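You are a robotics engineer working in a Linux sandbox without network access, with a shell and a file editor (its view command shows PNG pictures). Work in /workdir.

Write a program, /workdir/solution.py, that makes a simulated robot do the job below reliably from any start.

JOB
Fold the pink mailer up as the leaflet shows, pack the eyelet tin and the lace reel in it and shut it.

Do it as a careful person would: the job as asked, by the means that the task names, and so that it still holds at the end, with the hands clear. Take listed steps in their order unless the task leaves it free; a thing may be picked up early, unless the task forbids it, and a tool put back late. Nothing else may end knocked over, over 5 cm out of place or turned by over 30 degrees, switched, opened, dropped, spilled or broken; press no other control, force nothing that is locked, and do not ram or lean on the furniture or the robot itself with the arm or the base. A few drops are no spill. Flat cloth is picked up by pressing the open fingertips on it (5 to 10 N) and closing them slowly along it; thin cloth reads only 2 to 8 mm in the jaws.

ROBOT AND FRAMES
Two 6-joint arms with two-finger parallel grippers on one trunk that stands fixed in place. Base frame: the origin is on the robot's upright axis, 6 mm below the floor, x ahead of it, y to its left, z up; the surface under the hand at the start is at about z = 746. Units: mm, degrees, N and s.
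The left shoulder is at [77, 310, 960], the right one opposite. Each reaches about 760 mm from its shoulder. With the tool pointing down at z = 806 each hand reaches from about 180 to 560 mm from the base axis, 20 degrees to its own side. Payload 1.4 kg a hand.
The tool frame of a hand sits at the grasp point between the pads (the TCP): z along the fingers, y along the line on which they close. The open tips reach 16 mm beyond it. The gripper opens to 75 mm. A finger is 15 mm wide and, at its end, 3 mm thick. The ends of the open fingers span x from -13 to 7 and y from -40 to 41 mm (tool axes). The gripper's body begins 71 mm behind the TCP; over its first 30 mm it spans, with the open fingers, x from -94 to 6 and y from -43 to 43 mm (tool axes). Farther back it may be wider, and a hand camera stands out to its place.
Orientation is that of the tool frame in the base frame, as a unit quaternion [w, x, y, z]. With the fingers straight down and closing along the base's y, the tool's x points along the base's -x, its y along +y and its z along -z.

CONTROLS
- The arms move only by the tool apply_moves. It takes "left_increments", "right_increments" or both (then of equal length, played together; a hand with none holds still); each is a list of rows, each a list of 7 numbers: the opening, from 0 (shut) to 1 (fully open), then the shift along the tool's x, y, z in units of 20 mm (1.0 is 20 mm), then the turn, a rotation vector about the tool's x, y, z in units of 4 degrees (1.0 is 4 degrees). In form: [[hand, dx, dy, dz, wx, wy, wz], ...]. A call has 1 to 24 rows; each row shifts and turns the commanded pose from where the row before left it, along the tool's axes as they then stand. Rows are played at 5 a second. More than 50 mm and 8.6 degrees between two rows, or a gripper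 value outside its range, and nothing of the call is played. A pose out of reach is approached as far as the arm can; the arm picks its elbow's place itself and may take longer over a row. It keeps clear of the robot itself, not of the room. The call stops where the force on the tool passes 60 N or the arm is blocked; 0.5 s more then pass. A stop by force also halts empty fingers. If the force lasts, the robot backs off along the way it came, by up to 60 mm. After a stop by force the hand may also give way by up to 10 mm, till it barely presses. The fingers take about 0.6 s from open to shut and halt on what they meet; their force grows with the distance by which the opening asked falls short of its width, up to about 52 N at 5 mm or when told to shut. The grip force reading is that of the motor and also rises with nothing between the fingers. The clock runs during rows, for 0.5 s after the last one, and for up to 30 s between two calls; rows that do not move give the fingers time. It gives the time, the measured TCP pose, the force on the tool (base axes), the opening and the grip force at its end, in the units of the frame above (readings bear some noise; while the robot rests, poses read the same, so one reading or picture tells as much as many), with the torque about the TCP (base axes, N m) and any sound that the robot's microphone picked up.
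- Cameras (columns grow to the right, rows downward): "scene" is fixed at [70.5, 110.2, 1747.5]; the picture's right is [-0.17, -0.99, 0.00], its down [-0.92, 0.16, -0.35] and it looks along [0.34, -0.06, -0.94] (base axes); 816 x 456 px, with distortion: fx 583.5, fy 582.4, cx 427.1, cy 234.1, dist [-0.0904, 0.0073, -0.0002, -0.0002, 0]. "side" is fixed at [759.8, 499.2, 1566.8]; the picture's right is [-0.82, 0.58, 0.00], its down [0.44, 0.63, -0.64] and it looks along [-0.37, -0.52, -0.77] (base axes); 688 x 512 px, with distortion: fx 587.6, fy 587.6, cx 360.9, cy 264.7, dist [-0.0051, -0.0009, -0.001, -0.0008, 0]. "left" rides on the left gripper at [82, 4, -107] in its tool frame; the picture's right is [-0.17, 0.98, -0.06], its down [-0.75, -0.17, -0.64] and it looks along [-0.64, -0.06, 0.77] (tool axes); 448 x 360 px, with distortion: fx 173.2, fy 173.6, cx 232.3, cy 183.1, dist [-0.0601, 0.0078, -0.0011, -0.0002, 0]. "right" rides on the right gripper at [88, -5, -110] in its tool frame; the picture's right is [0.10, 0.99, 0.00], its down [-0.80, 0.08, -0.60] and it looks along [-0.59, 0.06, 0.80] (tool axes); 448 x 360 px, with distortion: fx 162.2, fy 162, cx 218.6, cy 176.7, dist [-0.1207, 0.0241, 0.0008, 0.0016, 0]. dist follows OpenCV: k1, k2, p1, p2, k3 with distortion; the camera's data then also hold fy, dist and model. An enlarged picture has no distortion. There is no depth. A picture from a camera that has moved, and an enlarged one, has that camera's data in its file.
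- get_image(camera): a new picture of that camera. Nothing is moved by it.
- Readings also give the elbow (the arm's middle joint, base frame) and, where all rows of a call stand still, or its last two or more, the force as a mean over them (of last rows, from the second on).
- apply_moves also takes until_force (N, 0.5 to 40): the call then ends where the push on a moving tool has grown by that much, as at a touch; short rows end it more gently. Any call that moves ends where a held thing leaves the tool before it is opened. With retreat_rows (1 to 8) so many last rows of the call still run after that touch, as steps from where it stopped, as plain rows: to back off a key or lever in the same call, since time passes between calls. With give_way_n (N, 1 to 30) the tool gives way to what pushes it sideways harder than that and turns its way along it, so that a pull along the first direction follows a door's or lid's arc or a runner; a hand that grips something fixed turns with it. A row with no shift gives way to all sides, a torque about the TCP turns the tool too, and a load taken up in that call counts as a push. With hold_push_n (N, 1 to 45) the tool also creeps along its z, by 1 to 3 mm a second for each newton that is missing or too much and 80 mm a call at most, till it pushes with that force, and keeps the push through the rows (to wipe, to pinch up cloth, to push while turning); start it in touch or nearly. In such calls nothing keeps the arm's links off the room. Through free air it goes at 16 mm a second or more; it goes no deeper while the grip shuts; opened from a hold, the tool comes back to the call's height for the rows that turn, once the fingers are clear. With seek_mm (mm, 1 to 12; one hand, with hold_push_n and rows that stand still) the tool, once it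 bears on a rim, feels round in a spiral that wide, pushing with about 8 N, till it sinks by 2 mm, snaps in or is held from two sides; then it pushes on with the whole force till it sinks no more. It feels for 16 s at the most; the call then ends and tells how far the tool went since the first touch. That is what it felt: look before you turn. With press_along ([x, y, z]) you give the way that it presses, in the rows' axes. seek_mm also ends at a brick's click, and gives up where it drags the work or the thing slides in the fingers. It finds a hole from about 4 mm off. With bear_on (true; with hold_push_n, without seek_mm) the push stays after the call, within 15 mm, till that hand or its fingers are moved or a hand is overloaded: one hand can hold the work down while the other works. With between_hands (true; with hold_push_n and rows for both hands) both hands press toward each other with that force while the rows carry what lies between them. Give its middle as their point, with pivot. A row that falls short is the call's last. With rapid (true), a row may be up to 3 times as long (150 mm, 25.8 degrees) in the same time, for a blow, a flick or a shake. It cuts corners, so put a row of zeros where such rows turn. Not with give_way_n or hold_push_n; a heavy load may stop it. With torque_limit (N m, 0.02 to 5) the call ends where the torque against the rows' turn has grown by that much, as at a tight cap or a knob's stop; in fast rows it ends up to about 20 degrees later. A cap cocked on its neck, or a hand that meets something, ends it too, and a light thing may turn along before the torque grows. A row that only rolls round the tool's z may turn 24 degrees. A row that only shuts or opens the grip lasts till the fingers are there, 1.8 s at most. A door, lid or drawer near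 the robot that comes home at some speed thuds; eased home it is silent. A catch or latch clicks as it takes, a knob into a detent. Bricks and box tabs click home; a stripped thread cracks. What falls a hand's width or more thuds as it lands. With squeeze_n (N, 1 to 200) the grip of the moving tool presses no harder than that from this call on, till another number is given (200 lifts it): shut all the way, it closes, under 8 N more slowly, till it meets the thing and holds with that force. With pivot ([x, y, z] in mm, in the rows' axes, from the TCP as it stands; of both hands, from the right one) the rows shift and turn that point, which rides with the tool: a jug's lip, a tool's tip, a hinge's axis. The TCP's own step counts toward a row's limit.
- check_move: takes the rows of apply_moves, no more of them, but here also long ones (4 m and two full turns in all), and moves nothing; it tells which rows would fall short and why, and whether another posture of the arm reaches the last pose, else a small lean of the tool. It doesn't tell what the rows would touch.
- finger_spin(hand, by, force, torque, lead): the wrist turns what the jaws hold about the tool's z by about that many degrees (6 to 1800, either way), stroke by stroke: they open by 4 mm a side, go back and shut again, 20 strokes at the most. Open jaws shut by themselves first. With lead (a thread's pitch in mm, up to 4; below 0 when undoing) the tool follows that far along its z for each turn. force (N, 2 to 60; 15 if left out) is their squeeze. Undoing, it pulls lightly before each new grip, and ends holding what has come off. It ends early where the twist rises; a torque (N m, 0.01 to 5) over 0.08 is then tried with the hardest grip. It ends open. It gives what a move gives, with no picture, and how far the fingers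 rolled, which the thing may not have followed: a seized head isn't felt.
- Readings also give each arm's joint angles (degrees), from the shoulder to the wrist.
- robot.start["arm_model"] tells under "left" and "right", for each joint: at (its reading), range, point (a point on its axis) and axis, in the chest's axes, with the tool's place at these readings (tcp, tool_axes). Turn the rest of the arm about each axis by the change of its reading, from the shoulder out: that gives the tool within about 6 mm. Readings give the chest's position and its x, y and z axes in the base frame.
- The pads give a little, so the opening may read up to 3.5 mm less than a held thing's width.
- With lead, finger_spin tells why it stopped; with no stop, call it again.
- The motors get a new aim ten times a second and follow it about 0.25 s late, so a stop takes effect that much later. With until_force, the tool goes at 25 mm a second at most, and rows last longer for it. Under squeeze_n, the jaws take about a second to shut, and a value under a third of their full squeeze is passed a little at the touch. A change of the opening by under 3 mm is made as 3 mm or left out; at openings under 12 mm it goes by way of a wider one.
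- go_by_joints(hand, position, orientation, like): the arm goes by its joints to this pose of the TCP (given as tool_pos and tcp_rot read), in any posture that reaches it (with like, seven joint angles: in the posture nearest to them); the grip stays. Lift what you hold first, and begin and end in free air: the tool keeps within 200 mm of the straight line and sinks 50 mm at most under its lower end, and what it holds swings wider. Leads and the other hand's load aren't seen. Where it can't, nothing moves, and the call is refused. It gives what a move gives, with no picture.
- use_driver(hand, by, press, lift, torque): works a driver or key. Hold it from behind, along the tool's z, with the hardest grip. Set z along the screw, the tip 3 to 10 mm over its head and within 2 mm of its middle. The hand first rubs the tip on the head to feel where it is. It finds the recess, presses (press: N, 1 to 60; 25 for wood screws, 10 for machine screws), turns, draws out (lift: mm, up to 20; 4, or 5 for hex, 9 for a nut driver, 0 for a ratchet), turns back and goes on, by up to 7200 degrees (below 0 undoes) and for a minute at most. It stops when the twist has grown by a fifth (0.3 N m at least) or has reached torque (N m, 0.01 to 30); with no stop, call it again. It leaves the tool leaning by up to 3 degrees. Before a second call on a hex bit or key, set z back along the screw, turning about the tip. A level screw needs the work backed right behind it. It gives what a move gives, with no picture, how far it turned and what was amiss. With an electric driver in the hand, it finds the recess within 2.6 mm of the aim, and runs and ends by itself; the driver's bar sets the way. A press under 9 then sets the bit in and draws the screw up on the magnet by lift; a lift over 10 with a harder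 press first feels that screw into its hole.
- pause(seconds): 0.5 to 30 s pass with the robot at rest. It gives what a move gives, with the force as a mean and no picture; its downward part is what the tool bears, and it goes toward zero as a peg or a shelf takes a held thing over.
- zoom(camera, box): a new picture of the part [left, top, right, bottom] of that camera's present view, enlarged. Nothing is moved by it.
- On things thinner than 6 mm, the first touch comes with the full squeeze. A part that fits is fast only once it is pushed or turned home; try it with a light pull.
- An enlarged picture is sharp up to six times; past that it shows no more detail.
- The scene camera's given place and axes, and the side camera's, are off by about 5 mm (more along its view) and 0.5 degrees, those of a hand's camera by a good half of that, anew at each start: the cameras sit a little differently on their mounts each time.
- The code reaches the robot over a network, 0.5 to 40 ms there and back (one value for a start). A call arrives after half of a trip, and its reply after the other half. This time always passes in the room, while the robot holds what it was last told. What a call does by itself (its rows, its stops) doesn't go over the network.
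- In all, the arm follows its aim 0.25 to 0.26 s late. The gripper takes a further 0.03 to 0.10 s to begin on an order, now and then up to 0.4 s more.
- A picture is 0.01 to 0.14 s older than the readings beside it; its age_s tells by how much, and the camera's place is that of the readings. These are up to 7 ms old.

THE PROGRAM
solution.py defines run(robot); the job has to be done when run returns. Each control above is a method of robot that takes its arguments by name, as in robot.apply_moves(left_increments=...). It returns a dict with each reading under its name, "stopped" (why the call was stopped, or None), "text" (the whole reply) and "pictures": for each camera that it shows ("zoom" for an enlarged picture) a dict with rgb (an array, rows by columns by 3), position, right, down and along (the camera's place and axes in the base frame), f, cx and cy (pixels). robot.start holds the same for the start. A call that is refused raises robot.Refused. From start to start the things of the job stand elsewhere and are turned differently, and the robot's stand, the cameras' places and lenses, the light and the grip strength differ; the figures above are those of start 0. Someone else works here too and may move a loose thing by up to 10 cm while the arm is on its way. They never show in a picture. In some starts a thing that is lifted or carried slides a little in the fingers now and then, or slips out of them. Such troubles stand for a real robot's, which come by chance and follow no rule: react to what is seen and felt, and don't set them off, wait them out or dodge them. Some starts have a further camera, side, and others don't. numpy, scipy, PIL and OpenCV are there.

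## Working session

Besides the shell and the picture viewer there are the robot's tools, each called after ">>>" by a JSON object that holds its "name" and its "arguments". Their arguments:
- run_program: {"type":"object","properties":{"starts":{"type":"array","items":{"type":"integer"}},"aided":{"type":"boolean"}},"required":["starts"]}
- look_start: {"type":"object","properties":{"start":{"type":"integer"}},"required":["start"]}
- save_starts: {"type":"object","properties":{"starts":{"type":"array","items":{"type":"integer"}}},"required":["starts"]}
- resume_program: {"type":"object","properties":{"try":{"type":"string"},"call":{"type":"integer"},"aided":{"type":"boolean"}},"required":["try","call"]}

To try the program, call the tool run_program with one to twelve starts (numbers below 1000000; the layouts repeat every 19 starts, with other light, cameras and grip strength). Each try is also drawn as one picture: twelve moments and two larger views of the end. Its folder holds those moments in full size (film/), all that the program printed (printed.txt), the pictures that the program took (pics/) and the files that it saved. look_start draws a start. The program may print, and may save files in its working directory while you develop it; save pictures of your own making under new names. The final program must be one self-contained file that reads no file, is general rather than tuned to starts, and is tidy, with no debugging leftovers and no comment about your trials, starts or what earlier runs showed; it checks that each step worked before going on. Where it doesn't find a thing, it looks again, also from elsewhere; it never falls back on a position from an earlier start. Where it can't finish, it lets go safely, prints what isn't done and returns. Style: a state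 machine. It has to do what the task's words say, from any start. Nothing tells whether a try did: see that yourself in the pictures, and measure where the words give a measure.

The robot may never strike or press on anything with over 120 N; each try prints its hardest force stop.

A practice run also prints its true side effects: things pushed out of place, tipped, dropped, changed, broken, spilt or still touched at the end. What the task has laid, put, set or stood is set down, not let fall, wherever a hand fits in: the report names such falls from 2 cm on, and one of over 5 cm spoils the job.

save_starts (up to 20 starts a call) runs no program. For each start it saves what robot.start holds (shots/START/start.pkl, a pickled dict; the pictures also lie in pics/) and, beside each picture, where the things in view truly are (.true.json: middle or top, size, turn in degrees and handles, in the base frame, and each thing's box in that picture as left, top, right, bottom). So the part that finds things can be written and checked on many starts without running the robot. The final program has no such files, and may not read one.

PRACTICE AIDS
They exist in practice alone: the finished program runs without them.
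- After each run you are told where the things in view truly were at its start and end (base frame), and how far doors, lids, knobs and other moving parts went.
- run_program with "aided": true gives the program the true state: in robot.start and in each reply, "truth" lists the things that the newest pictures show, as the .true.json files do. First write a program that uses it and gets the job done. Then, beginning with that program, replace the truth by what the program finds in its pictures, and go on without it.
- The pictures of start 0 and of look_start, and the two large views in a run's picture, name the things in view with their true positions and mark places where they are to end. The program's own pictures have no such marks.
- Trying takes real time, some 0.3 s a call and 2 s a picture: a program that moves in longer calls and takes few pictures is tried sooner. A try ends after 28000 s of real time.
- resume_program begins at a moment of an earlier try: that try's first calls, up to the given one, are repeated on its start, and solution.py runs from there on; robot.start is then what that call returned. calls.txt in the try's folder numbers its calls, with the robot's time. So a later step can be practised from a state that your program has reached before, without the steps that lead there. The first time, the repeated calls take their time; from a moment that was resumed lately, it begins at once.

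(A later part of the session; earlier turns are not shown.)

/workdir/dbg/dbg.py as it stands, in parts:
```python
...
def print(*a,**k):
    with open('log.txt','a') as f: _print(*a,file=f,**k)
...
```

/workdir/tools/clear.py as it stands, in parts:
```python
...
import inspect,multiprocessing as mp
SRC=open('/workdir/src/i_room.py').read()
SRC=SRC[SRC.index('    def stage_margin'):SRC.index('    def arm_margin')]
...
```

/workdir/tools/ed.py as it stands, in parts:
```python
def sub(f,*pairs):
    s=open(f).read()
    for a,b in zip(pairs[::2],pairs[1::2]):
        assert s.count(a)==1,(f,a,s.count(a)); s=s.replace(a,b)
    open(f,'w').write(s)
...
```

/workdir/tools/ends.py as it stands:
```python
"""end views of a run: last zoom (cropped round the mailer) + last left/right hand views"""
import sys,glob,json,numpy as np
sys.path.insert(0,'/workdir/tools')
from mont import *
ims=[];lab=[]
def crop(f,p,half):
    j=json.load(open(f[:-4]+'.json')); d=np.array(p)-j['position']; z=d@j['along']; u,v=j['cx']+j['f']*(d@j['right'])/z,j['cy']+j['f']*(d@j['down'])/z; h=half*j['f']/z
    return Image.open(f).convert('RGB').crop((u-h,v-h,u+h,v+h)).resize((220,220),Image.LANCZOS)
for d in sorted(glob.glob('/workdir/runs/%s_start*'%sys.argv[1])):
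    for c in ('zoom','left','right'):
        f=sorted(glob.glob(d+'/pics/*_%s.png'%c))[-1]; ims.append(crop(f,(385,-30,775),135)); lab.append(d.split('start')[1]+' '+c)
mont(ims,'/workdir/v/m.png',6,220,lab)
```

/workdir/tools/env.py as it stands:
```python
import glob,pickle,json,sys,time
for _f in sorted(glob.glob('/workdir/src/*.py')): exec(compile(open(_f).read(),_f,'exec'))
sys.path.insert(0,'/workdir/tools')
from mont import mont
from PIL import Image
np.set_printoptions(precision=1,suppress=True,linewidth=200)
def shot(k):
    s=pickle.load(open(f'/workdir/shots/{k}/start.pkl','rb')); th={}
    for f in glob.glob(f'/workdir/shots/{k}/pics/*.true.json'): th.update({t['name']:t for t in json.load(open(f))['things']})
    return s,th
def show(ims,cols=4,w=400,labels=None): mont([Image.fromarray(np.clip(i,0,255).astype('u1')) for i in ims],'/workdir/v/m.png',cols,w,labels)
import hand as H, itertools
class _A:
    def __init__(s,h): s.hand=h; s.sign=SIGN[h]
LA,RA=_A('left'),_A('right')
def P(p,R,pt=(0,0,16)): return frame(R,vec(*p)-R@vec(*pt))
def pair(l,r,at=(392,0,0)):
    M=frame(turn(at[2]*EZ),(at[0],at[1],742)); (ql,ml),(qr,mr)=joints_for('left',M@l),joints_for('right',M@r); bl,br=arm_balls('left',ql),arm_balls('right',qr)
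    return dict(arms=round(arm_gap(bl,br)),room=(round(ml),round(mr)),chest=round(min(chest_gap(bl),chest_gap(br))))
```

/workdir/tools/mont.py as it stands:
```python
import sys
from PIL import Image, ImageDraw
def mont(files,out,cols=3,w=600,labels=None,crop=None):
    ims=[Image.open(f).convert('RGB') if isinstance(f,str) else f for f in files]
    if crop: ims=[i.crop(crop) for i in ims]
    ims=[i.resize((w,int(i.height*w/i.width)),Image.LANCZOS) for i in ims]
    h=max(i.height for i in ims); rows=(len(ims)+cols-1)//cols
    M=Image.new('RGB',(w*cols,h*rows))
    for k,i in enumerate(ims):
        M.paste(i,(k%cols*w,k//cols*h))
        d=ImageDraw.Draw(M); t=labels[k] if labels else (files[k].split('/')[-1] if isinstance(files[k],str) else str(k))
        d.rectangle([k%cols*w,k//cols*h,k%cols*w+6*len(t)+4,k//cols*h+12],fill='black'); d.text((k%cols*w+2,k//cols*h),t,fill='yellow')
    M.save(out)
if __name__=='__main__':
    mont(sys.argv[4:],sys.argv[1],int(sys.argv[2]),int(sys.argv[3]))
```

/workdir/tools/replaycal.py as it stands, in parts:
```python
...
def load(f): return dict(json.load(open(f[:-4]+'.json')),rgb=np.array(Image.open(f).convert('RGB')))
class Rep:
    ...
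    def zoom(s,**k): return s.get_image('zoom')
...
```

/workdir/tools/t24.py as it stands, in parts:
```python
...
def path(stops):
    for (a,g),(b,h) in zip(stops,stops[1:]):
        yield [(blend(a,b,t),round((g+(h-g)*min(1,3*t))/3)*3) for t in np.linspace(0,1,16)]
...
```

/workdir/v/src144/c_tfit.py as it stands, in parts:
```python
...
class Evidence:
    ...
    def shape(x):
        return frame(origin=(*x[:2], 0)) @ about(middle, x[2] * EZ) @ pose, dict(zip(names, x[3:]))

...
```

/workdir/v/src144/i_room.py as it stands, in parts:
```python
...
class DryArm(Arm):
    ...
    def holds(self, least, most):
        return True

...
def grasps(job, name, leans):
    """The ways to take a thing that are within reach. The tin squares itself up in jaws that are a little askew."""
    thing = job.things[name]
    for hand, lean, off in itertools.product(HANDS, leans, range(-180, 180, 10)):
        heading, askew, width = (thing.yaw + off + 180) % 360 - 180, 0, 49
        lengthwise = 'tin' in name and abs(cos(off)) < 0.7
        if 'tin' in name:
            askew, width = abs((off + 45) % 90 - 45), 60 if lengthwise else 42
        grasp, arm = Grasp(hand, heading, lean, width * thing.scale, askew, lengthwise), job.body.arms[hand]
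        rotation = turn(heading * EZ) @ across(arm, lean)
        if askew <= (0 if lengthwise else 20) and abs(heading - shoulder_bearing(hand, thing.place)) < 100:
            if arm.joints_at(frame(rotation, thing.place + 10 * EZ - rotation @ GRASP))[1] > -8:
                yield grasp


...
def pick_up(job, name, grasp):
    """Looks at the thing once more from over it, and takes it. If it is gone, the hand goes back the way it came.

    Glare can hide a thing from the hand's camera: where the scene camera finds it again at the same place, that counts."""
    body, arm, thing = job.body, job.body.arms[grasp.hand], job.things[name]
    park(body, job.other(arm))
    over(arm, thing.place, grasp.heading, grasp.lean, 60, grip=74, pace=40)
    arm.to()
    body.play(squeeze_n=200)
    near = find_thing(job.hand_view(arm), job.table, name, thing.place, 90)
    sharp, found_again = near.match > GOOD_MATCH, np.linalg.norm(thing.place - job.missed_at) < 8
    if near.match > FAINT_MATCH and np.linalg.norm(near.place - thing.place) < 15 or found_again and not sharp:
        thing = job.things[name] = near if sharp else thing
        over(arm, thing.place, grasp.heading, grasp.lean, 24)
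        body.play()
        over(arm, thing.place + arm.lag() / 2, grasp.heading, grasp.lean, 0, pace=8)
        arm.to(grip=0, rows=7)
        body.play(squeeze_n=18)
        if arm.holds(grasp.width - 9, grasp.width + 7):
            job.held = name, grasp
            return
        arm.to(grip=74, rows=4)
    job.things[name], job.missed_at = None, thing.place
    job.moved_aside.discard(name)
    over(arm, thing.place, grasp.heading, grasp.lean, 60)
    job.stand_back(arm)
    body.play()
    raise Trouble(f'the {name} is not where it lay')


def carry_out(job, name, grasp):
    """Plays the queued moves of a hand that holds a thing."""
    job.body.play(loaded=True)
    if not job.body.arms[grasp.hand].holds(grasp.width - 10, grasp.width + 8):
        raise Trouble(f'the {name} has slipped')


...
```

```bash
cd /workdir; python3 tools/ends.py 144; cp v/m.png v/ends144.png; cat src/j_lid.py
```

```text
# ---------------------------------------------------------------- shutting the lid

ON_FLAP = vec(241, 12, -CARD / 2)


def on_lid(job, panel, point, **angles):
    return apply(panel_poses({**job.angles, **angles})[panel], point)


def take_lid(job, arm, panel, hold, out):
    """Pinches the standing lid, or its flap, from above."""
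    rotation = along(arm, out, job.angles['back'] + job.angles['lid'] + job.angles['flap'] - 90)
    arm.to(on_lid(job, panel, (275, 130 * arm.sign, 0)), rotation, PINCH, 60, pace=40)
    arm.to(on_lid(job, panel, hold + (30, 22 * arm.sign, 0)))
    arm.to(on_lid(job, panel, hold), pace=15)
    job.body.play(squeeze_n=200)
    pinch(job.body, arm, None, 22)


def fold_wing(job, arm):
    holder, s = job.other(arm), arm.sign
    take_lid(job, holder, 'lid', vec(197, 44 * holder.sign, 0), 38)
    job.angles['lid'] = 90 - job.angles['back']
    holder.to(on_lid(job, 'lid', (197, 44 * holder.sign, 0)), along(holder, 38), force=-3 * EZ, rows=3)
    sweep_flat(job, arm, on_lid(job, 'lid', (153, 67 * s, 0)), s * EY, -EX, 33, along(arm, 58), 14)
    job.stand_back(arm)
    job.body.play()
    leave_pinch(holder)
    job.angles[arm.hand + ' wing'] = 100


def hold_side_wall(job, arm):
    """Holds the tray down by the top of a side wall. The rear finger keeps farther out, clear of the wing's way."""
    arm.to((-11, 110 * arm.sign, 95), turn(4 * arm.sign * EZ) @ along(arm, 70), CORNER, 54, pace=40)
    press_on_side_wall(job, arm, 17)


def leave_side_wall(arm):
    arm.to(rows=3)
    arm.by((0, 30 * arm.sign, 25))


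def crease_flap(job):
    """Pinches the tuck flap from above and turns it forward while the lid stays upright."""
    body, arm, holder = job.body, job.right, job.left
    hold, upright = vec(240, -25, 0), 90 - job.angles['back']

    def take(lid, flap, **how):
        arm.to(on_lid(job, 'flap', hold, lid=upright + lid, flap=flap), along(arm, 30, lid + flap), **how)
        brace(holder, arm)

    hold_side_wall(job, holder)
    take_lid(job, arm, 'flap', hold, 30)
    for angle in np.linspace(job.angles['flap'], 88, 14):
        take(-angle / 11, angle, force=min(angle / 20, 1.2) * EX)
    body.play()
    body.pause(SETTING_TIME)
    for angle in (75, 65, 55, 50):
        take(0, angle)
    arm.to(grip=45, rows=3)
    arm.by(-60 * arm.goal[:3, 2] @ arm.work[:3, :3])
    arm.by(-70 * EY)
    body.play()
    leave_side_wall(holder)
    job.angles.update(lid=upright, flap=50)


def straddle(arm, lid, flap, slack=0, rear=False):
    """The move that puts one fingertip on the flap and the other, the rear one, behind the lid."""
    poses = panel_poses({'back': 90, 'lid': lid, 'flap': flap})
    lean = max(lid - 45, -10)
    tip, normal, jaws = apply(poses['flap'], ON_FLAP), poses['lid'][:3, 2], vec(cos(lean), 0, sin(lean))
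    grip = slack + (apply(poses['lid'], ON_FLAP) - tip) @ normal / (jaws @ normal)
    return dict(place=tip + rear * grip * jaws, rotation=along(arm, 35, lean),
                point=(6.5, (rear - 0.5) * arm.sign * grip, 16), grip=grip, pace=10)


def lid_axes(lid):
    """The ways from the finger on the flap toward the lid's hinge and onward round it."""
    return vec((sin(lid + 22), -cos(lid + 22)), (0, 0), (-cos(lid + 22), -sin(lid + 22)))


def tuck_flap(job):
    """Bends the flap in, takes the corner of lid and flap between the fingers, and leads the flap behind the front wall."""
    body, arm, holder = job.body, job.right, job.left
    hold_side_wall(job, holder)
    first = on_lid(job, 'flap', ON_FLAP)
    arm.to(first + (0, 150 * arm.sign, 40), along(arm, 35, -10), (6.5, -20 * arm.sign, 16), 40, pace=40)
    arm.to(first + (8, 0, 16))
    body.play(squeeze_n=200)
    bend = [(np.interp(share, (0, 0.45), (job.angles['lid'] + job.angles['back'] - 90, 35)),
             np.interp(share, (0, 0.45, 1), (job.angles['flap'], 80, 122)),
             np.interp(share, (0, 0.7, 1), (3, 8, 3))) for share in np.linspace(0, 1, 19)]
    lead(job, arm, [straddle(arm, *step) for step in bend], [lid_axes(lid) for lid, *_ in bend], vec(3, 1.5))
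    arm.to(**straddle(arm, 35, 122), force=arm.force @ arm.work[:3, :3], rows=4)
    angles = range(35, 69, 3)
    lead(job, arm, [straddle(arm, lid, 122, rear=True) for lid in angles], [lid_axes(lid) for lid in angles], vec(2.5, 2.2))
    shut_lid(job, arm, angles[-1])


def ease_off_lid(arm):
    """Queues lifting the fingers so slowly that the lid gains no swing."""
    arm.to(rows=5)
    arm.by(21 * EZ, pace=1)
    arm.by(90 * EZ)


def shut_lid(job, arm, start):
    """Takes the one finger off the flap and the holding hand out of the wing's way, and presses the lid shut."""
    holder, rear = job.other(arm), (6.5, arm.sign * arm.grip / 2, 16)
    spot = apply(inverse(job.mailer @ panel_poses({'back': 90, 'lid': start})['lid']) @ arm.goal, rear)

    def press(*steps):
        for lid, lean, grip in steps:
            arm.to(on_lid(job, 'lid', spot, back=90, lid=lid), along(arm, 35, lean), (6.5, arm.sign * grip / 2, 16), grip,
                   force=-(lid - 48) / 4 * EZ, rows=2)
        job.body.play()

    holder.to(force=-12 * EZ, rows=6)
    press((start, 16, 57), (start, 8, 60), (71, 2, 66))
    leave_side_wall(holder)
    job.body.play()
    press((76, -2, 74), (83, -4, 74), (90, -6, 74))
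    job.body.pause(SETTING_TIME)
    ease_off_lid(arm)
    job.angles.update(lid=91, flap=89)


def press_lid_home(job):
    arm = job.right
    arm.to((-20, 130 * arm.sign, 110), along(arm, 20), CORNER, 30, pace=40)
    arm.to((-20, 0, 85))
    arm.to((-20, 0, 62), force=-2 * EZ, pace=5)
    arm.to(force=-12 * EZ, rows=4)
    job.body.play()
    ease_off_lid(arm)
    job.angles['lid'] = 91


def open_lid(job):
    """Pushes the lid back up by the edge of its flap, where the flap has missed the tray."""
    arm, holder = job.right, job.left

    def edge(lid):
        return on_lid(job, 'flap', (260.5, 10, 0), lid=lid) - (4, 0, 12)

    hold_side_wall(job, holder)
    start = job.angles['lid']
    arm.to(edge(start) + (-20, 130 * arm.sign, 30), along(arm, 45), CORNER, 0, pace=40)
    arm.to(edge(start) - 14 * EX)
    job.body.play()
    for lid in np.linspace(start, -8, 14):
        arm.to(edge(lid), force=(2, 0, 1))
    job.body.play()
    job.body.pause(SETTING_TIME)
    arm.to(edge(20))
    arm.by((-30, 130 * arm.sign, 0))
    job.body.play()
    leave_side_wall(holder)
    job.angles['lid'] = 10
```

View /workdir/v/ends144.png

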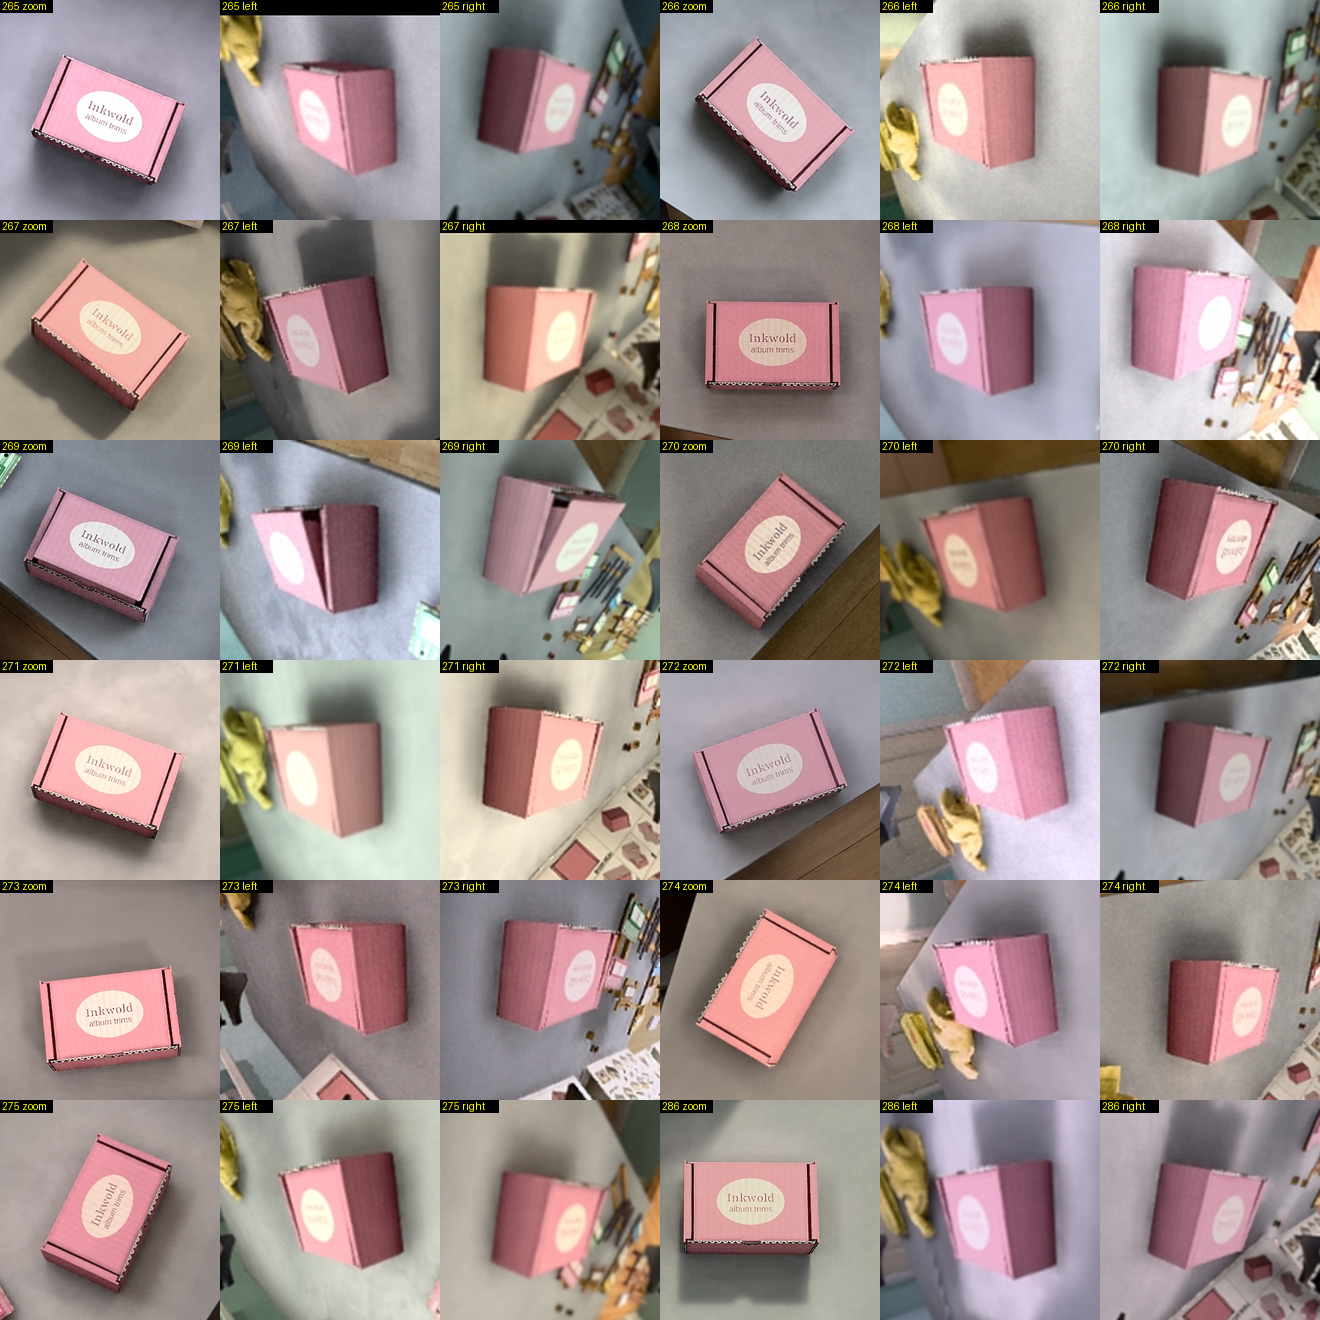

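```bash
cd /workdir
P=runs/144_start265/pics; python3 - <<'E'
import glob,os
fs=sorted(glob.glob('/workdir/runs/144_start265/pics/*.png'))
n=[os.path.basename(f)[:-4] for f in fs]
# lone hand pictures (not part of a look) and scene pictures late in the run
out=[]
for i,a in enumerate(n):
    if i>len(n)*0.55 and ('scene' in a or a.endswith('left') and not n[i+1].endswith('right') ): out.append(a)
print(out)
fs=sorted(glob.glob('/workdir/runs/144_start273/pics/*zoom.png')); print([os.path.basename(f) for f in fs[-9:]])
E
sed -n '/^def seek_things/,/^def /p' src/*.py | head -40; sed -n '/def look/,/def [a-z_]*(self/p' src/g_job.py | head -40
```

```text
['316_left', '339_left', '399_left', '411_scene', '418_left', '429_scene', '436_left', '447_scene', '454_left', '465_scene', '472_left']
['406_zoom.png', '412_zoom.png', '425_zoom.png', '445_zoom.png', '465_zoom.png', '473_zoom.png', '488_zoom.png', '496_zoom.png', '525_zoom.png']
def seek_things(job):
    """Looks for missing things with the arms out of the way, then enlarged, then from the hands."""
    def views():
        park(job.body, job.left, job.right)
        yield job.scene()
        for x, y in itertools.product((330, 580), (0, 280, -280)):
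            if job.overview.holds(job.overview.pixels((x, y, job.table.height))):
                yield job.scene(vec(x, y, job.table.height) + 180 * vec((1, 1, 0), (1, -1, 0), (-1, 1, 0), (-1, -1, 0)))
        for arm in (job.left, job.right):
            for x, y in ((300, 400), (430, 380), (430, 230)):
                arm.to((x, y * arm.sign, job.table.height + 130), DOWN, TIP, 74, pace=40)
                job.body.play()
                yield job.hand_view(arm)

    for view in views():
        if all([job.things[name] or job.spot(name, view) for name in job.things]):
            return


# ---------------------------------------------------------------- folding the tray

CORNER = vec(6.5, 0, 16)
PINCH = vec(0, 0, 8)
SETTING_TIME = 6


def press_down(arm, x, y, grip, rotation=None):
    def look(self, moved=()):
        """Takes the hands clear and looks at the mailer and the things. A thing that is hidden keeps its place."""
        self.stand_back(self.left, self.right)
        self.body.play()
        pose, self.seen, self.match, above = self.see_mailer(moved, self.left, self.right)
        self.angles = dict(self.seen)
        self.set_mailer(pose)
        for name, thing in self.loose_things().items():
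            if not self.spot(name, above, thing.place, 170) and self.in_sight(above, thing.place):
                self.things[name] = None

    def in_sight(self, view, place):
```

```bash
cd /workdir; P=runs/144_start265/pics; python3 tools/mont.py v/m.png 4 330 $P/399_left.png $P/411_scene.png $P/418_left.png $P/436_left.png $P/454_left.png $P/465_scene.png $P/472_left.png runs/144_start273/pics/445_zoom.png; sed -n '/def spot/,/^$/p' src/g_job.py; grep -n "_MATCH =" src/*.py
```

```text
    def spot(self, name, view, *near):
        """Looks for a thing in a view, and notes where it is. Tells whether it was found."""
        thing = find_thing(view, self.table, name, *near)
        expected = near and np.linalg.norm(thing.place - near[0]) < 15
        if thing.match < (FAIR_MATCH if expected else GOOD_MATCH) or near and not self.in_sight(view, thing.place):
            return False
        self.things[name] = thing
        x, y, _ = apply(inverse(self.mailer), thing.place)
        if abs(x) < 35 and abs(y) < 55 and min(self.angles[hand + ' outer'] for hand in HANDS) > 80:
            self.packed[name] = y
        return True

src/g_job.py:9:GOOD_MATCH, FAIR_MATCH, FAINT_MATCH = 0.65, 0.5, 0.33
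```

View /workdir/v/m.png

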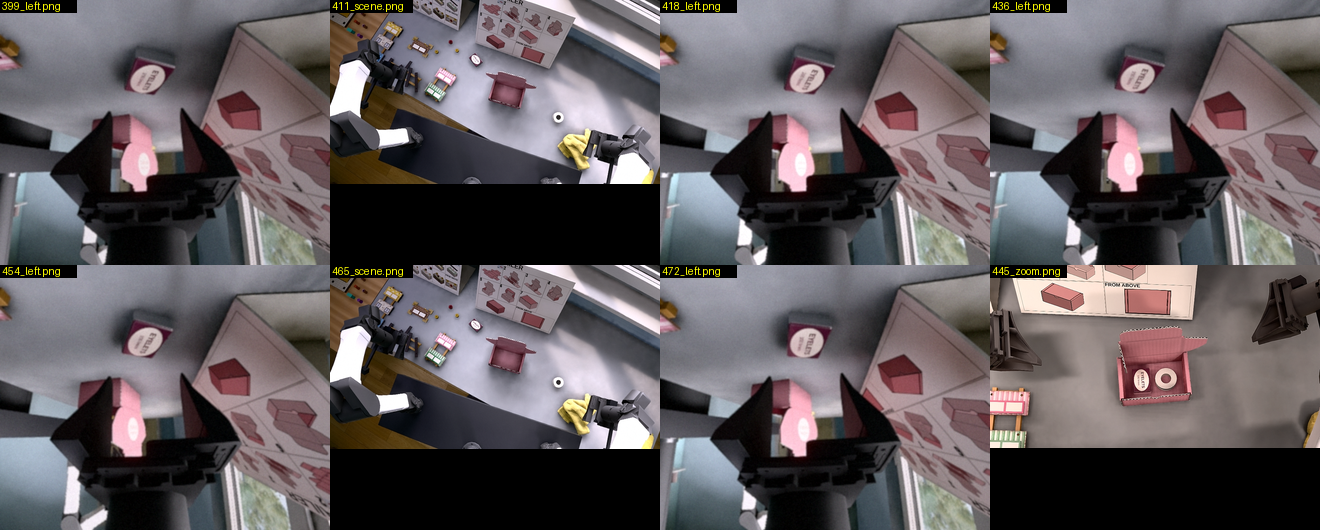

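```bash
cd /workdir; python3 - <<'E'
exec(open('tools/ed.py').read())
sub('src/i_room.py','arm.holds(grasp.width - 9, grasp.width + 7)','arm.holds(grasp.width - 9, grasp.width + 7 + job.failures)','holds(grasp.width - 10, grasp.width + 8)','holds(grasp.width - 10, grasp.width + 8 + job.failures)',
'The tin squares itself up in jaws that are a little askew.','The jaws may be a little askew to the tin.')
E
sed -n '/^def lead/,/^def /p' src/h_fold.py; cat lt.sh; N=0 sh mk.sh "trace=('shut the lid','crease the tuck'),cams=('side',),stop=('make the lid',)" ""
```

```text
def lead(job, arm, moves, axes, force):
    """Pushes held card along a path. The aim stays just ahead of the finger, and the force follows its lag."""
    holder, last, aim, reached = job.other(arm), len(moves) - 1, 0, 0
    places, landed_off = np.array([move['place'] for move in moves]), holder.lag() * (holder.grip > 0)
    for _ in range(last):
        for aim in range(aim + 1, min(reached + 3, last) + 1) or [aim]:
            arm.to(**moves[aim], force=axes[aim] @ force)
        brace(holder, arm)
        job.body.play()
        lag = arm.lag() - (holder.lag() - landed_off) * (1, 1, 0)
        reached = np.linalg.norm(places - (places[aim] - lag), axis=1).argmin()
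        force = force + 0.07 * lag @ axes[aim]
        if aim == last and reached >= last - 1 or np.linalg.norm(force) > 11:
            break
    if reached < 0.72 * last:
        raise Trouble(f'the card does not give way to the {arm.hand} finger')


def sweep_flat(job, arm, crease, way, side, radius, rotation, gap=0):
cd /workdir; sh t.sh $1 $2 9999 | sed -E 's/[lr]w=(9[3-9]) ?//g; s/[lr][ti]=[0-9]+ ?//g; s/l -11,7[0-9],61 off ([-0-9,]+) F [-0-9.,]+ w5[0-9] \| r/[\1] r/' | grep -v thing | cut -c1-170 | head -${3:-40}
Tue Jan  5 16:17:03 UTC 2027
```

>>> {"name": "run_program", "arguments": {"starts": [269,260], "aided": true}}

```text
start 269: the program ran to its end; ended at 1246 s after 602 calls; force stops 0; side effects: none; picture: runs/145_start269/film.png
truly, at the start (base frame, mm): pink mailer middle [363.0, -92.0, 744.0], turned -91.0 degrees; eyelet tin middle [591.0, 98.0, 752.0], turned -33.0 degrees; pink mailer inside top [367.0, -92.0, 746.0], turned -91.0 degrees; lace reel middle [594.0, -360.0, 751.0], turned -3.0 degrees; yellow baby t-shirt middle [322.0, -553.0, 764.0], its own corners (two of the hem, then the upper outer ends) [[243.0, -614.0, 745.0], [295.0, -612.0, 765.0], [392.0, -653.0, 746.0], [309.0, -454.0, 744.0]], the middle of its top edge [398.0, -603.0, 751.0], 26% lying open; board rest middle [461.0, 431.0, 748.0], turned -13.0 degrees; spacer strip middle [488.0, 361.0, 753.0], turned -15.0 degrees; spacer strip middle [500.0, 408.0, 752.0], turned -15.0 degrees; spacer strip middle [494.0, 311.0, 751.0], turned -31.0 degrees; spacer strip middle [529.0, 481.0, 751.0], turned -8.0 degrees; spacer strip middle [525.0, 503.0, 752.0], turned -15.0 degrees; book page middle [438.0, 186.0, 757.0], turned -97.0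 degrees; pink mailer right inner wall middle [360.0, -268.0, 744.0], turned to -0.0 degrees (shut 90.0, open 0.0); board rest middle [479.0, 181.0, 748.0], turned -97.0 degrees; pink mailer right wall top middle [360.0, -235.0, 744.0], turned to -0.0 degrees (shut 90.0, open 0.0); book page middle [520.0, 176.0, 757.0], turned -97.0 degrees
truly, at the end (base frame, mm): pink mailer middle [368.0, -26.0, 744.0], turned -89.0 degrees; eyelet tin middle [368.0, -54.0, 755.0], turned -3.0 degrees; pink mailer inside top [372.0, -26.0, 746.0], turned -89.0 degrees; lace reel middle [370.0, 2.0, 754.0], turned 6.0 degrees; book page middle [438.0, 186.0, 757.0], turned -97.0 degrees; board rest middle [479.0, 181.0, 748.0], turned -97.0 degrees; book page middle [520.0, 176.0, 757.0], turned -97.0 degrees; pink mailer right wall top middle [369.0, -101.0, 806.0], turned to 87.4 degrees (shut 90.0, open 0.0); pink mailer left wall top middle [367.0, 49.0, 805.0], turned to 94.6 degrees (shut 90.0, open 0.0); spacer strip middle [494.0, 311.0, 751.0], turned -31.0 degrees; pink mailer right outer wall middle [369.0, -104.0, 775.0], turned to 89.5 degrees (shut 90.0, open 0.0); pink mailer right back ear middle [396.0, -101.0, 773.0], turned to 89.4 degrees (shut 90.0, open 0.0); pink mailer left outer wall middle [367.0, 53.0, 775.0], turned to 89.6 degrees (shut 90.0, open 0.0); pink mailer left back ear middle [394.0, 49.0, 773.0], turned to 89.9 degrees (shut 90.0, open 0.0); pink mailer right inner wall middle [369.0, -97.0, 776.0], turned to 91.9 degrees (shut 90.0, open 0.0); pink mailer right lid wing middle [371.0, -90.0, 781.0], turned to 96.2 degrees (shut 90.0, open 0.0)
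truly, parts that move: pink mailer right inner wall turns from 90 (shut) to 0 (open) degrees: -0 at the start, -0 to 109.1 on the way, 91.9 at the end; pink mailer right wall top turns from 90 (shut) to 0 (open) degrees: -0 at the start, -0 to 97.9 on the way, 87.4 at the end; pink mailer right front ear turns from 90 (shut) to 0 (open) degrees: -0 at the start, -23.8 to 172 on the way, 89.4 at the end; pink mailer right outer wall turns from 90 (shut) to 0 (open) degrees: -0 at the start, -0.1 to 90.7 on the way, 89.5 at the end; pink mailer right back ear turns from 90 (shut) to 0 (open) degrees: 0 at the start, 0 to 172 on the way, 89.4 at the end; pink mailer left inner wall turns from 90 (shut) to 0 (open) degrees: -0 at the start, -0 to 109.1 on the way, 84.7 at the end; pink mailer left wall top turns from 90 (shut) to 0 (open) degrees: -0 at the start, -0 to 94.8 on the way, 94.6 at the end; pink mailer left outer wall turns from 90 (shut) to 0 (open) degrees: -0 at the start, -0 to 91.9 on the way, 89.6 at the end
left: [] front=89 back=91 lid=92 flap=88 lfe=90 lbe=90 lw=96 lo=90 lt=95 li=85 rfe=89 rbe=89 rw=96 ro=90 rt=87 ri=92

start 260: the program ran to its end; ended at 1083 s after 571 calls; force stops 0; side effects: none; picture: runs/145_start260/film.png
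truly, at the start (base frame, mm): pink mailer middle [290.0, 125.0, 746.0], turned -91.0 degrees; eyelet tin middle [420.0, -139.0, 753.0], turned 141.0 degrees; pink mailer inside top [294.0, 125.0, 748.0], turned -91.0 degrees; lace reel middle [412.0, 330.0, 754.0], turned 23.0 degrees; pink mailer right wall top middle [287.0, -18.0, 746.0], turned to -0.0 degrees (shut 90.0, open 0.0); pink mailer right inner wall middle [286.0, -51.0, 746.0], turned to -0.0 degrees (shut 90.0, open 0.0); pink mailer right outer wall middle [287.0, 16.0, 746.0], turned to -0.0 degrees (shut 90.0, open 0.0); pink mailer left outer wall middle [293.0, 234.0, 746.0], turned to -0.0 degrees (shut 90.0, open 0.0); pink mailer left wall top middle [293.0, 267.0, 746.0], turned to -0.0 degrees (shut 90.0, open 0.0); pink mailer left inner wall middle [294.0, 300.0, 746.0], turned to -0.0 degrees (shut 90.0, open 0.0); pink mailer left back ear middle [370.0, 219.0, 746.0], turned to 0.0 degrees (shut 90.0, open 0.0); pink mailer right front ear middle [210.0, 30.0, 746.0], turned to -0.0 degrees (shut 90.0, open 0.0); pink mailer left front ear middle [214.0, 223.0, 746.0], turned to -0.0 degrees (shut 90.0, open 0.0); pink mailer right back ear middle [366.0, 27.0, 746.0], turned to 0.0 degrees (shut 90.0, open 0.0); pink mailer back wall middle [370.0, 123.0, 746.0], turned to -0.0 degrees (shut 90.0, open 0.0); pink mailer left lid wing middle [449.0, 210.0, 746.0], turned to 0.0 degrees (shut 90.0, open 0.0)
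truly, at the end (base frame, mm): pink mailer middle [375.0, -13.0, 746.0], turned -92.0 degrees; eyelet tin middle [381.0, -47.0, 756.0], turned 178.0 degrees; lace reel middle [397.0, 2.0, 757.0], turned 15.0 degrees; yellow baby t-shirt middle [426.0, -325.0, 765.0], its own corners (two of the hem, then the upper outer ends) [[384.0, -416.0, 746.0], [429.0, -390.0, 765.0], [534.0, -382.0, 747.0], [369.0, -243.0, 746.0]], the middle of its top edge [516.0, -335.0, 752.0], 26% lying open; pink mailer left wall top middle [377.0, 62.0, 807.0], turned to 86.6 degrees (shut 90.0, open 0.0); pink mailer right wall top middle [373.0, -88.0, 807.0], turned to 87.3 degrees (shut 90.0, open 0.0); pink mailer left outer wall middle [377.0, 65.0, 777.0], turned to 89.6 degrees (shut 90.0, open 0.0); pink mailer left back ear middle [404.0, 61.0, 775.0], turned to 90.0 degrees (shut 90.0, open 0.0); pink mailer right outer wall middle [373.0, -92.0, 777.0], turned to 89.5 degrees (shut 90.0, open 0.0); pink mailer right back ear middle [400.0, -89.0, 775.0], turned to 89.4 degrees (shut 90.0, open 0.0); pink mailer left inner wall middle [377.0, 58.0, 778.0], turned to 92.7 degrees (shut 90.0, open 0.0); pink mailer left lid wing middle [379.0, 52.0, 783.0], turned to 94.9 degrees (shut 90.0, open 0.0); pink mailer left front ear middle [349.0, 62.0, 775.0], turned to 89.9 degrees (shut 90.0, open 0.0); pink mailer right inner wall middle [373.0, -85.0, 778.0], turned to 92.0 degrees (shut 90.0, open 0.0); pink mailer right lid wing middle [375.0, -77.0, 783.0], turned to 97.5 degrees (shut 90.0, open 0.0); pink mailer right front ear middle [345.0, -88.0, 775.0], turned to 89.4 degrees (shut 90.0, open 0.0)
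truly, parts that move: pink mailer right wall top turns from 90 (shut) to 0 (open) degrees: -0 at the start, -0 to 98.7 on the way, 87.3 at the end; pink mailer right inner wall turns from 90 (shut) to 0 (open) degrees: -0 at the start, -0 to 106.5 on the way, 92 at the end; pink mailer right outer wall turns from 90 (shut) to 0 (open) degrees: -0 at the start, -0 to 90.7 on the way, 89.5 at the end; pink mailer left outer wall turns from 90 (shut) to 0 (open) degrees: -0 at the start, -0 to 91.2 on the way, 89.6 at the end; pink mailer left wall top turns from 90 (shut) to 0 (open) degrees: -0 at the start, -0 to 92.2 on the way, 86.6 at the end; pink mailer left inner wall turns from 90 (shut) to 0 (open) degrees: -0 at the start, -0 to 109.3 on the way, 92.7 at the end; pink mailer left back ear turns from 90 (shut) to 0 (open) degrees: 0 at the start, 0 to 172 on the way, 90 at the end; pink mailer right front ear turns from 90 (shut) to 0 (open) degrees: -0 at the start, -10.9 to 172 on the way, 89.4 at the end
left: [] front=89 back=91 lid=92 flap=88 lfe=90 lbe=90 lw=95 lo=90 lt=87 li=93 rfe=89 rbe=89 rw=98 ro=90 rt=87 ri=92
```

```bash
cd /workdir; cp v/solution_144.py solution.py; cat > tools/flap.py <<'E'
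import sys,re,glob
for d in sum((sorted(glob.glob('/workdir/runs/'+a)) for a in sys.argv[1:]),[]):
    t=open(d+'/log.txt').read(); i=t.rfind(' shut the lid t='); out=[]
    for l in t[i:].split('\n'):
        if '==' in l:
            a=dict(re.findall(r'(\w+)=(-?\d+)',l.split('==')[1]))
            if 'flap' in a or 'lid' in a: out.append('%s/%s'%(a.get('lid','?'),a.get('flap','?')))
    e=dict(re.findall(r'(\w+)=(-?\d+)',open(d+'/printed.txt').read().split('left:')[-1]))
    if out: print(d.split('/')[-1].replace('_start',':'),'end',e.get('lid'),'w',e.get('lw'),e.get('rw'),'|',' '.join(out))
E
python3 tools/flap.py '145_*' '130_*' '131_*' '132_*' '12[3-6]_*' '134_*' '13[5-9]_*' 2>&1 | cut -c1-200
```

```text
145:260 end 92 w 95 98 | ?/50 ?/50 ?/50 ?/50 ?/50 ?/50 9/69 21/79 29/85 29/91 30/96 30/104 30/111 30/116 39/116 39/116 43/116 46/116 49/116 52/116 57/116 69/106 72/106 84/96 85/94 92/88
145:269 end 92 w 96 96 | ?/51 ?/51 ?/51 ?/51 ?/51 ?/51 8/72 17/86 28/88 32/94 31/104 29/111 28/118 36/122 42/122 45/122 52/122 55/122 59/121 62/121 63/121 63/121 75/101 77/100 92/88
130:232 end 91 w 96 96 | ?/49 ?/49 ?/49 8/72 19/81 32/86 35/93 35/101 33/115 33/118 36/128 41/128 44/128 47/128 50/128 53/128 56/128 59/128 60/128 67/104 69/104 91/88 91/88 91/88 91/88
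132:232 end 88 w 95 95 | 88/90
123:52 end None w None None | ?/48 ?/48 ?/48 ?/48 11/70 23/78 34/83 38/88 37/96 36/107 36/113 40/116 43/116 46/116 49/116 52/116 54/115 57/116 59/116 60/116 61/116 61/116 33/68 32/68
124:52 end None w None None | ?/48 ?/48 ?/48 ?/48 11/71 23/80 32/85 36/90 36/97 35/106 34/117 39/123 44/123 50/123 56/124 64/124 72/103 73/103 92/88
125:55 end None w None None | ?/48 ?/48 ?/48 10/70 22/79 31/87 34/94 34/103 34/113 33/116 40/111 46/112 54/116 62/115 65/115 70/103 70/103 92/88
126:51 end None w None None | ?/49 ?/49 ?/49 9/72 18/83 28/85 32/89 31/97 31/106 30/116 38/116 47/116 53/116 63/116 74/102 80/98 92/88
134:240 end 89 w 98 96 | ?/48 ?/48 ?/48 ?/48 8/69 18/81 30/84 34/88 35/94 34/103 34/112 33/116 39/116 43/116 47/115 50/115 54/115 61/117 64/118 64/119 65/119 65/119 65/119 62/104 67/104 92/88
Traceback (most recent call last):
  File "/workdir/tools/flap.py", line 3, in <module>
    t=open(d+'/log.txt').read(); i=t.rfind(' shut the lid t='); out=[]
      ~~~~^^^^^^^^^^^^^^
FileNotFoundError: [Errno 2] No such file or directory: '/workdir/runs/135_start240/log.txt'
```

```bash
cd /workdir; sed -n '/^def sweep_flat/,/^def /p' src/h_fold.py; python3 - <<'E'
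import glob,pickle
rows=[]
for d in sum((glob.glob('/workdir/runs/%s_start*'%r) for r in ('127','128','130','134','141','145')),[]):
    ms=[pickle.load(open(f,'rb')) for f in sorted(glob.glob(d+'/mark_*.pkl'))[-6:]]
    g=lambda m,k:round(m['R']['T'].get('pink mailer '+k,{}).get('now',0))
    a=[m for m in ms if m['name']=='shut the lid']
    if a: rows.append((g(ms[-1],'lid'),'%d,%d>%d,%d'%(g(a[0],'left lid wing'),g(a[0],'right lid wing'),g(ms[-1],'left lid wing'),g(ms[-1],'right lid wing'))))
print(' | '.join('%d: %s'%r for r in sorted(rows)))
E
```

```text
def sweep_flat(job, arm, crease, way, side, radius, rotation, gap=0):
    """Sweeps a flap of an upright panel round with one finger, and pinches it flat on the panel till it has set."""
    body, holder, grip = job.body, job.other(arm), min(74, radius + 24)
    finger = (0, np.sign(rotation[:, 1] @ side) * (grip / 2 + 1.5), 16)

    def ahead(angle):
        return cos(angle) * side - sin(angle) * way

    def behind(angle):
        clear = 1.5 + 3 * abs(cos(angle)) + 9 * abs(sin(angle))
        return crease + radius * ahead(angle - 90) - clear * ahead(angle)

    arm.to(behind(-22) + 75 * EZ, rotation, finger, grip, pace=40)
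    arm.to(behind(-22), pace=15)
    body.play(squeeze_n=200)
    arm.to(behind(0), pace=6)
    angles = range(0, 161, 8)
    lead(job, arm, [dict(place=behind(angle)) for angle in angles],
         [np.column_stack([ahead(angle - 100), ahead(angle - 10)]) for angle in angles], vec(0, 2))
    flat = crease - (radius + 4) * way
    for width in range(int(grip) - 10, 14, -10):
        arm.to(flat + (min((behind(160) - crease) @ side, width - 3) - width / 2) * side, point=TIP, grip=width,
               force=-side)
    arm.to(flat + max(gap / 2 - 2, 1.5) * side, grip=gap, rows=6)
    brace(holder, arm)
    body.play(squeeze_n=22)
    body.pause(SETTING_TIME)
    arm.to(flat + 12 * way + 4 * side, grip=18 + gap / 2, rows=3)
    arm.to(crease - 12 * way + 6 * side, grip=30 + gap / 2, rows=2)
    arm.to(crease + 30 * way + 6 * side, pace=12)
    arm.by(75 * EZ)


def fold_front_ear(job, arm):
78: 98,98>98,98 | 86: 96,97>96,95 | 89: 98,96>98,96 | 92: 100,96>100,96 | 92: 100,96>97,96 | 92: 100,97>100,97 | 92: 100,98>100,98 | 92: 100,98>100,98 | 92: 102,95>102,95 | 92: 94,97>94,96 | 92: 95,95>95,95 | 92: 95,98>95,98 | 92: 95,98>95,98 | 92: 95,98>95,98 | 92: 95,99>95,99 | 92: 96,93>96,93 | 92: 96,94>96,94 | 92: 96,95>96,95 | 92: 96,96>96,96 | 92: 96,96>96,96 | 92: 96,97>96,95 | 92: 96,97>96,95 | 92: 96,97>96,96 | 92: 96,97>96,96 | 92: 96,97>96,96 | 92: 96,98>96,98 | 92: 97,95>96,95 | 92: 97,95>96,95 | 92: 97,96>93,96 | 92: 97,96>97,96 | 92: 97,98>96,96 | 92: 97,98>97,98 | 92: 97,99>97,98 | 92: 98,95>98,95 | 92: 98,97>96,96 | 92: 98,97>98,97 | 92: 98,98>98,98 | 92: 99,97>99,97
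```

```bash
cd /workdir; cat > tools/tray.py <<'E'
exec(open('/workdir/tools/env.py').read())
d=sys.argv[1]; fs=sorted(glob.glob('/workdir/runs/%s/pics/*zoom.png'%d))[int(sys.argv[2]):]; ims=[]
for f in fs:
    im=np.array(Image.open(f).convert('RGB')); h,w=im.shape[:2]; ims.append(im[h//2-150:h//2+130,w//2-160:w//2+160])
show(ims,5,260,[f[-12:-9] for f in fs])
E
python3 tools/tray.py 144_start269 -10; python3 - <<'E'
import json,glob,os
fs=sorted(glob.glob('/workdir/runs/144_start269/pics/*.png'))[-14:]; print([os.path.basename(f)[:-4] for f in fs])
E
tail -32 runs/144_start269/calls.txt | awk '{printf "%s:%s:%s ",$1,$2,substr($4,1,1)}'
```

```text
['460_left', '461_right', '487_zoom', '488_left', '489_right', '494_zoom', '495_left', '496_right', '502_zoom', '503_left', '504_right', '509_zoom', '510_left', '511_right']
427:990.1:a 428:991.2:a 429:993.3:a 430:994.8:a 431:996.6:a 432:1003.1:p 433:1008.5:a 434:1013.5:a 435:1013.6:z 436:1013.6:g 437:1013.7:g 438:1021.7:a 439:1023.4:a 440:1028.8:a 441:1033.3:a 442:1033.4:z 443:1033.4:g 444:1033.5:g 445:1041.2:a 446:1043.0:a 447:1048.3:a 448:1052.9:a 449:1052.9:z 450:1053.0:g 451:1053.0:g 452:1060.7:a 453:1062.5:a 454:1067.9:a 455:1072.4:a 456:1072.4:z 457:1072.5:g 458:1072.5:g 
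```

View /workdir/v/m.png

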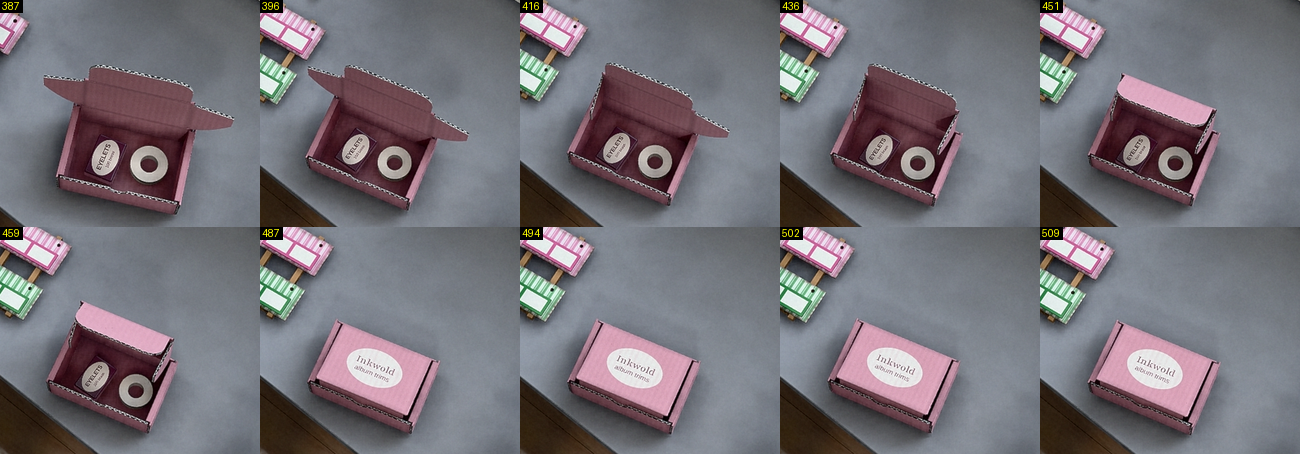

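```bash
cd /workdir
cat x/t389.py; sed -n '/^def run(robot)/,$p' dbg/dbg.py | cut -c1-220; sed -n '/def in_sight/,/^$/p' src/g_job.py; python3 - <<'E'
import glob
L=[l.split() for l in open('/workdir/runs/144_start269/calls.txt')]
z=[l[0] for l in L if l[-1]=='zoom']; print(z[-11:])
E
grep "MARK.*\(pack\|wing\|shift\)" runs/145_start269/log.txt | tail -6
```

```text
class Mute:
    def __init__(s,R): s.R=R; s.trace=()
    def apply_moves(s,**k): return dict(s.R.start,text='',stopped=None)
_lead=lead
def lead(job,*a):
    R=job.robot
    if job.body.robot is not R:
        job.body.robot=R; R.trace=('side','left'); print('start',job.left.place(),job.right.place(),job.right.lag()); peek(job,('side','left','right','scene'))
        job.scene(apply(job.mailer,vec(0,50,60)+100*np.array([(1,0,0),(-1,0,0),(0,1,0),(0,-1,0)])))
    _lead(job,*a)
def run(robot):
    global JOB
    R=Count(robot); T0=dict(R.T)
    job=restore(pickle.loads(RESUME[0]),R); JOB=job; R.T.update(T0); job.failures=0
    job.body.robot=Mute(R)
    _perform(job,'shut the lid',tuck_flap,['lid','flap'])
def run(robot):
    global JOB
    R=Count(robot)
    if RESUME:
        job=restore(min(map(pickle.loads,RESUME),key=lambda d:sum(abs(d['arms'][h]['read']-reading(robot.start,h)).sum() for h in HANDS)),R)
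    else:
        job=Job(R); p=robot.start['pictures'].get('side'); R.side=p and View(p,camera_pose(p))
    if RESUME and CFG.get('fresh',1): job.tries=Counter()
    JOB=job; job.angles.update(CFG.get('angles',{}))
    try: work(job); mark(job,'end'); _print('left:',states_left(job)[:1],short(R.angles()))
    except Stop: pass
_fit=fit_arm
def fit_arm(*a):
    m=_fit(*a); print('fit',a[0].hand,m[1],m[0][0][0]); return m
    def in_sight(self, view, place):
        """Tells whether a view shows a thing at this place, with no hand and no lid before it."""
        lid = self.card()[self.card()[:, 2] > self.table.height + 70]
        balls = [(lid, np.full(len(lid), -20))] + [arm.balls(arm.joints()[0]) for arm in (self.left, self.right)]
        ray = unit(view.pose[:3, 3] - place)
        return (view.holds(view.pixels(place + oval(45, 45)[0])).all()
                and all((np.linalg.norm(np.cross(middles - place, ray), axis=1) > radii + 40).all() for middles, radii in balls))

['327', '340', '348', '367', '386', '400', '408', '435', '442', '449', '456']
MARK 432 pack the lace reel t=946
MARK 446 fold the left wing t=975
MARK 465 fold the right wing t=1020
MARK 485 shift the mailer t=1065
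MARK 494 fold the right wing t=1085
MARK 536 shift the mailer t=1169
```

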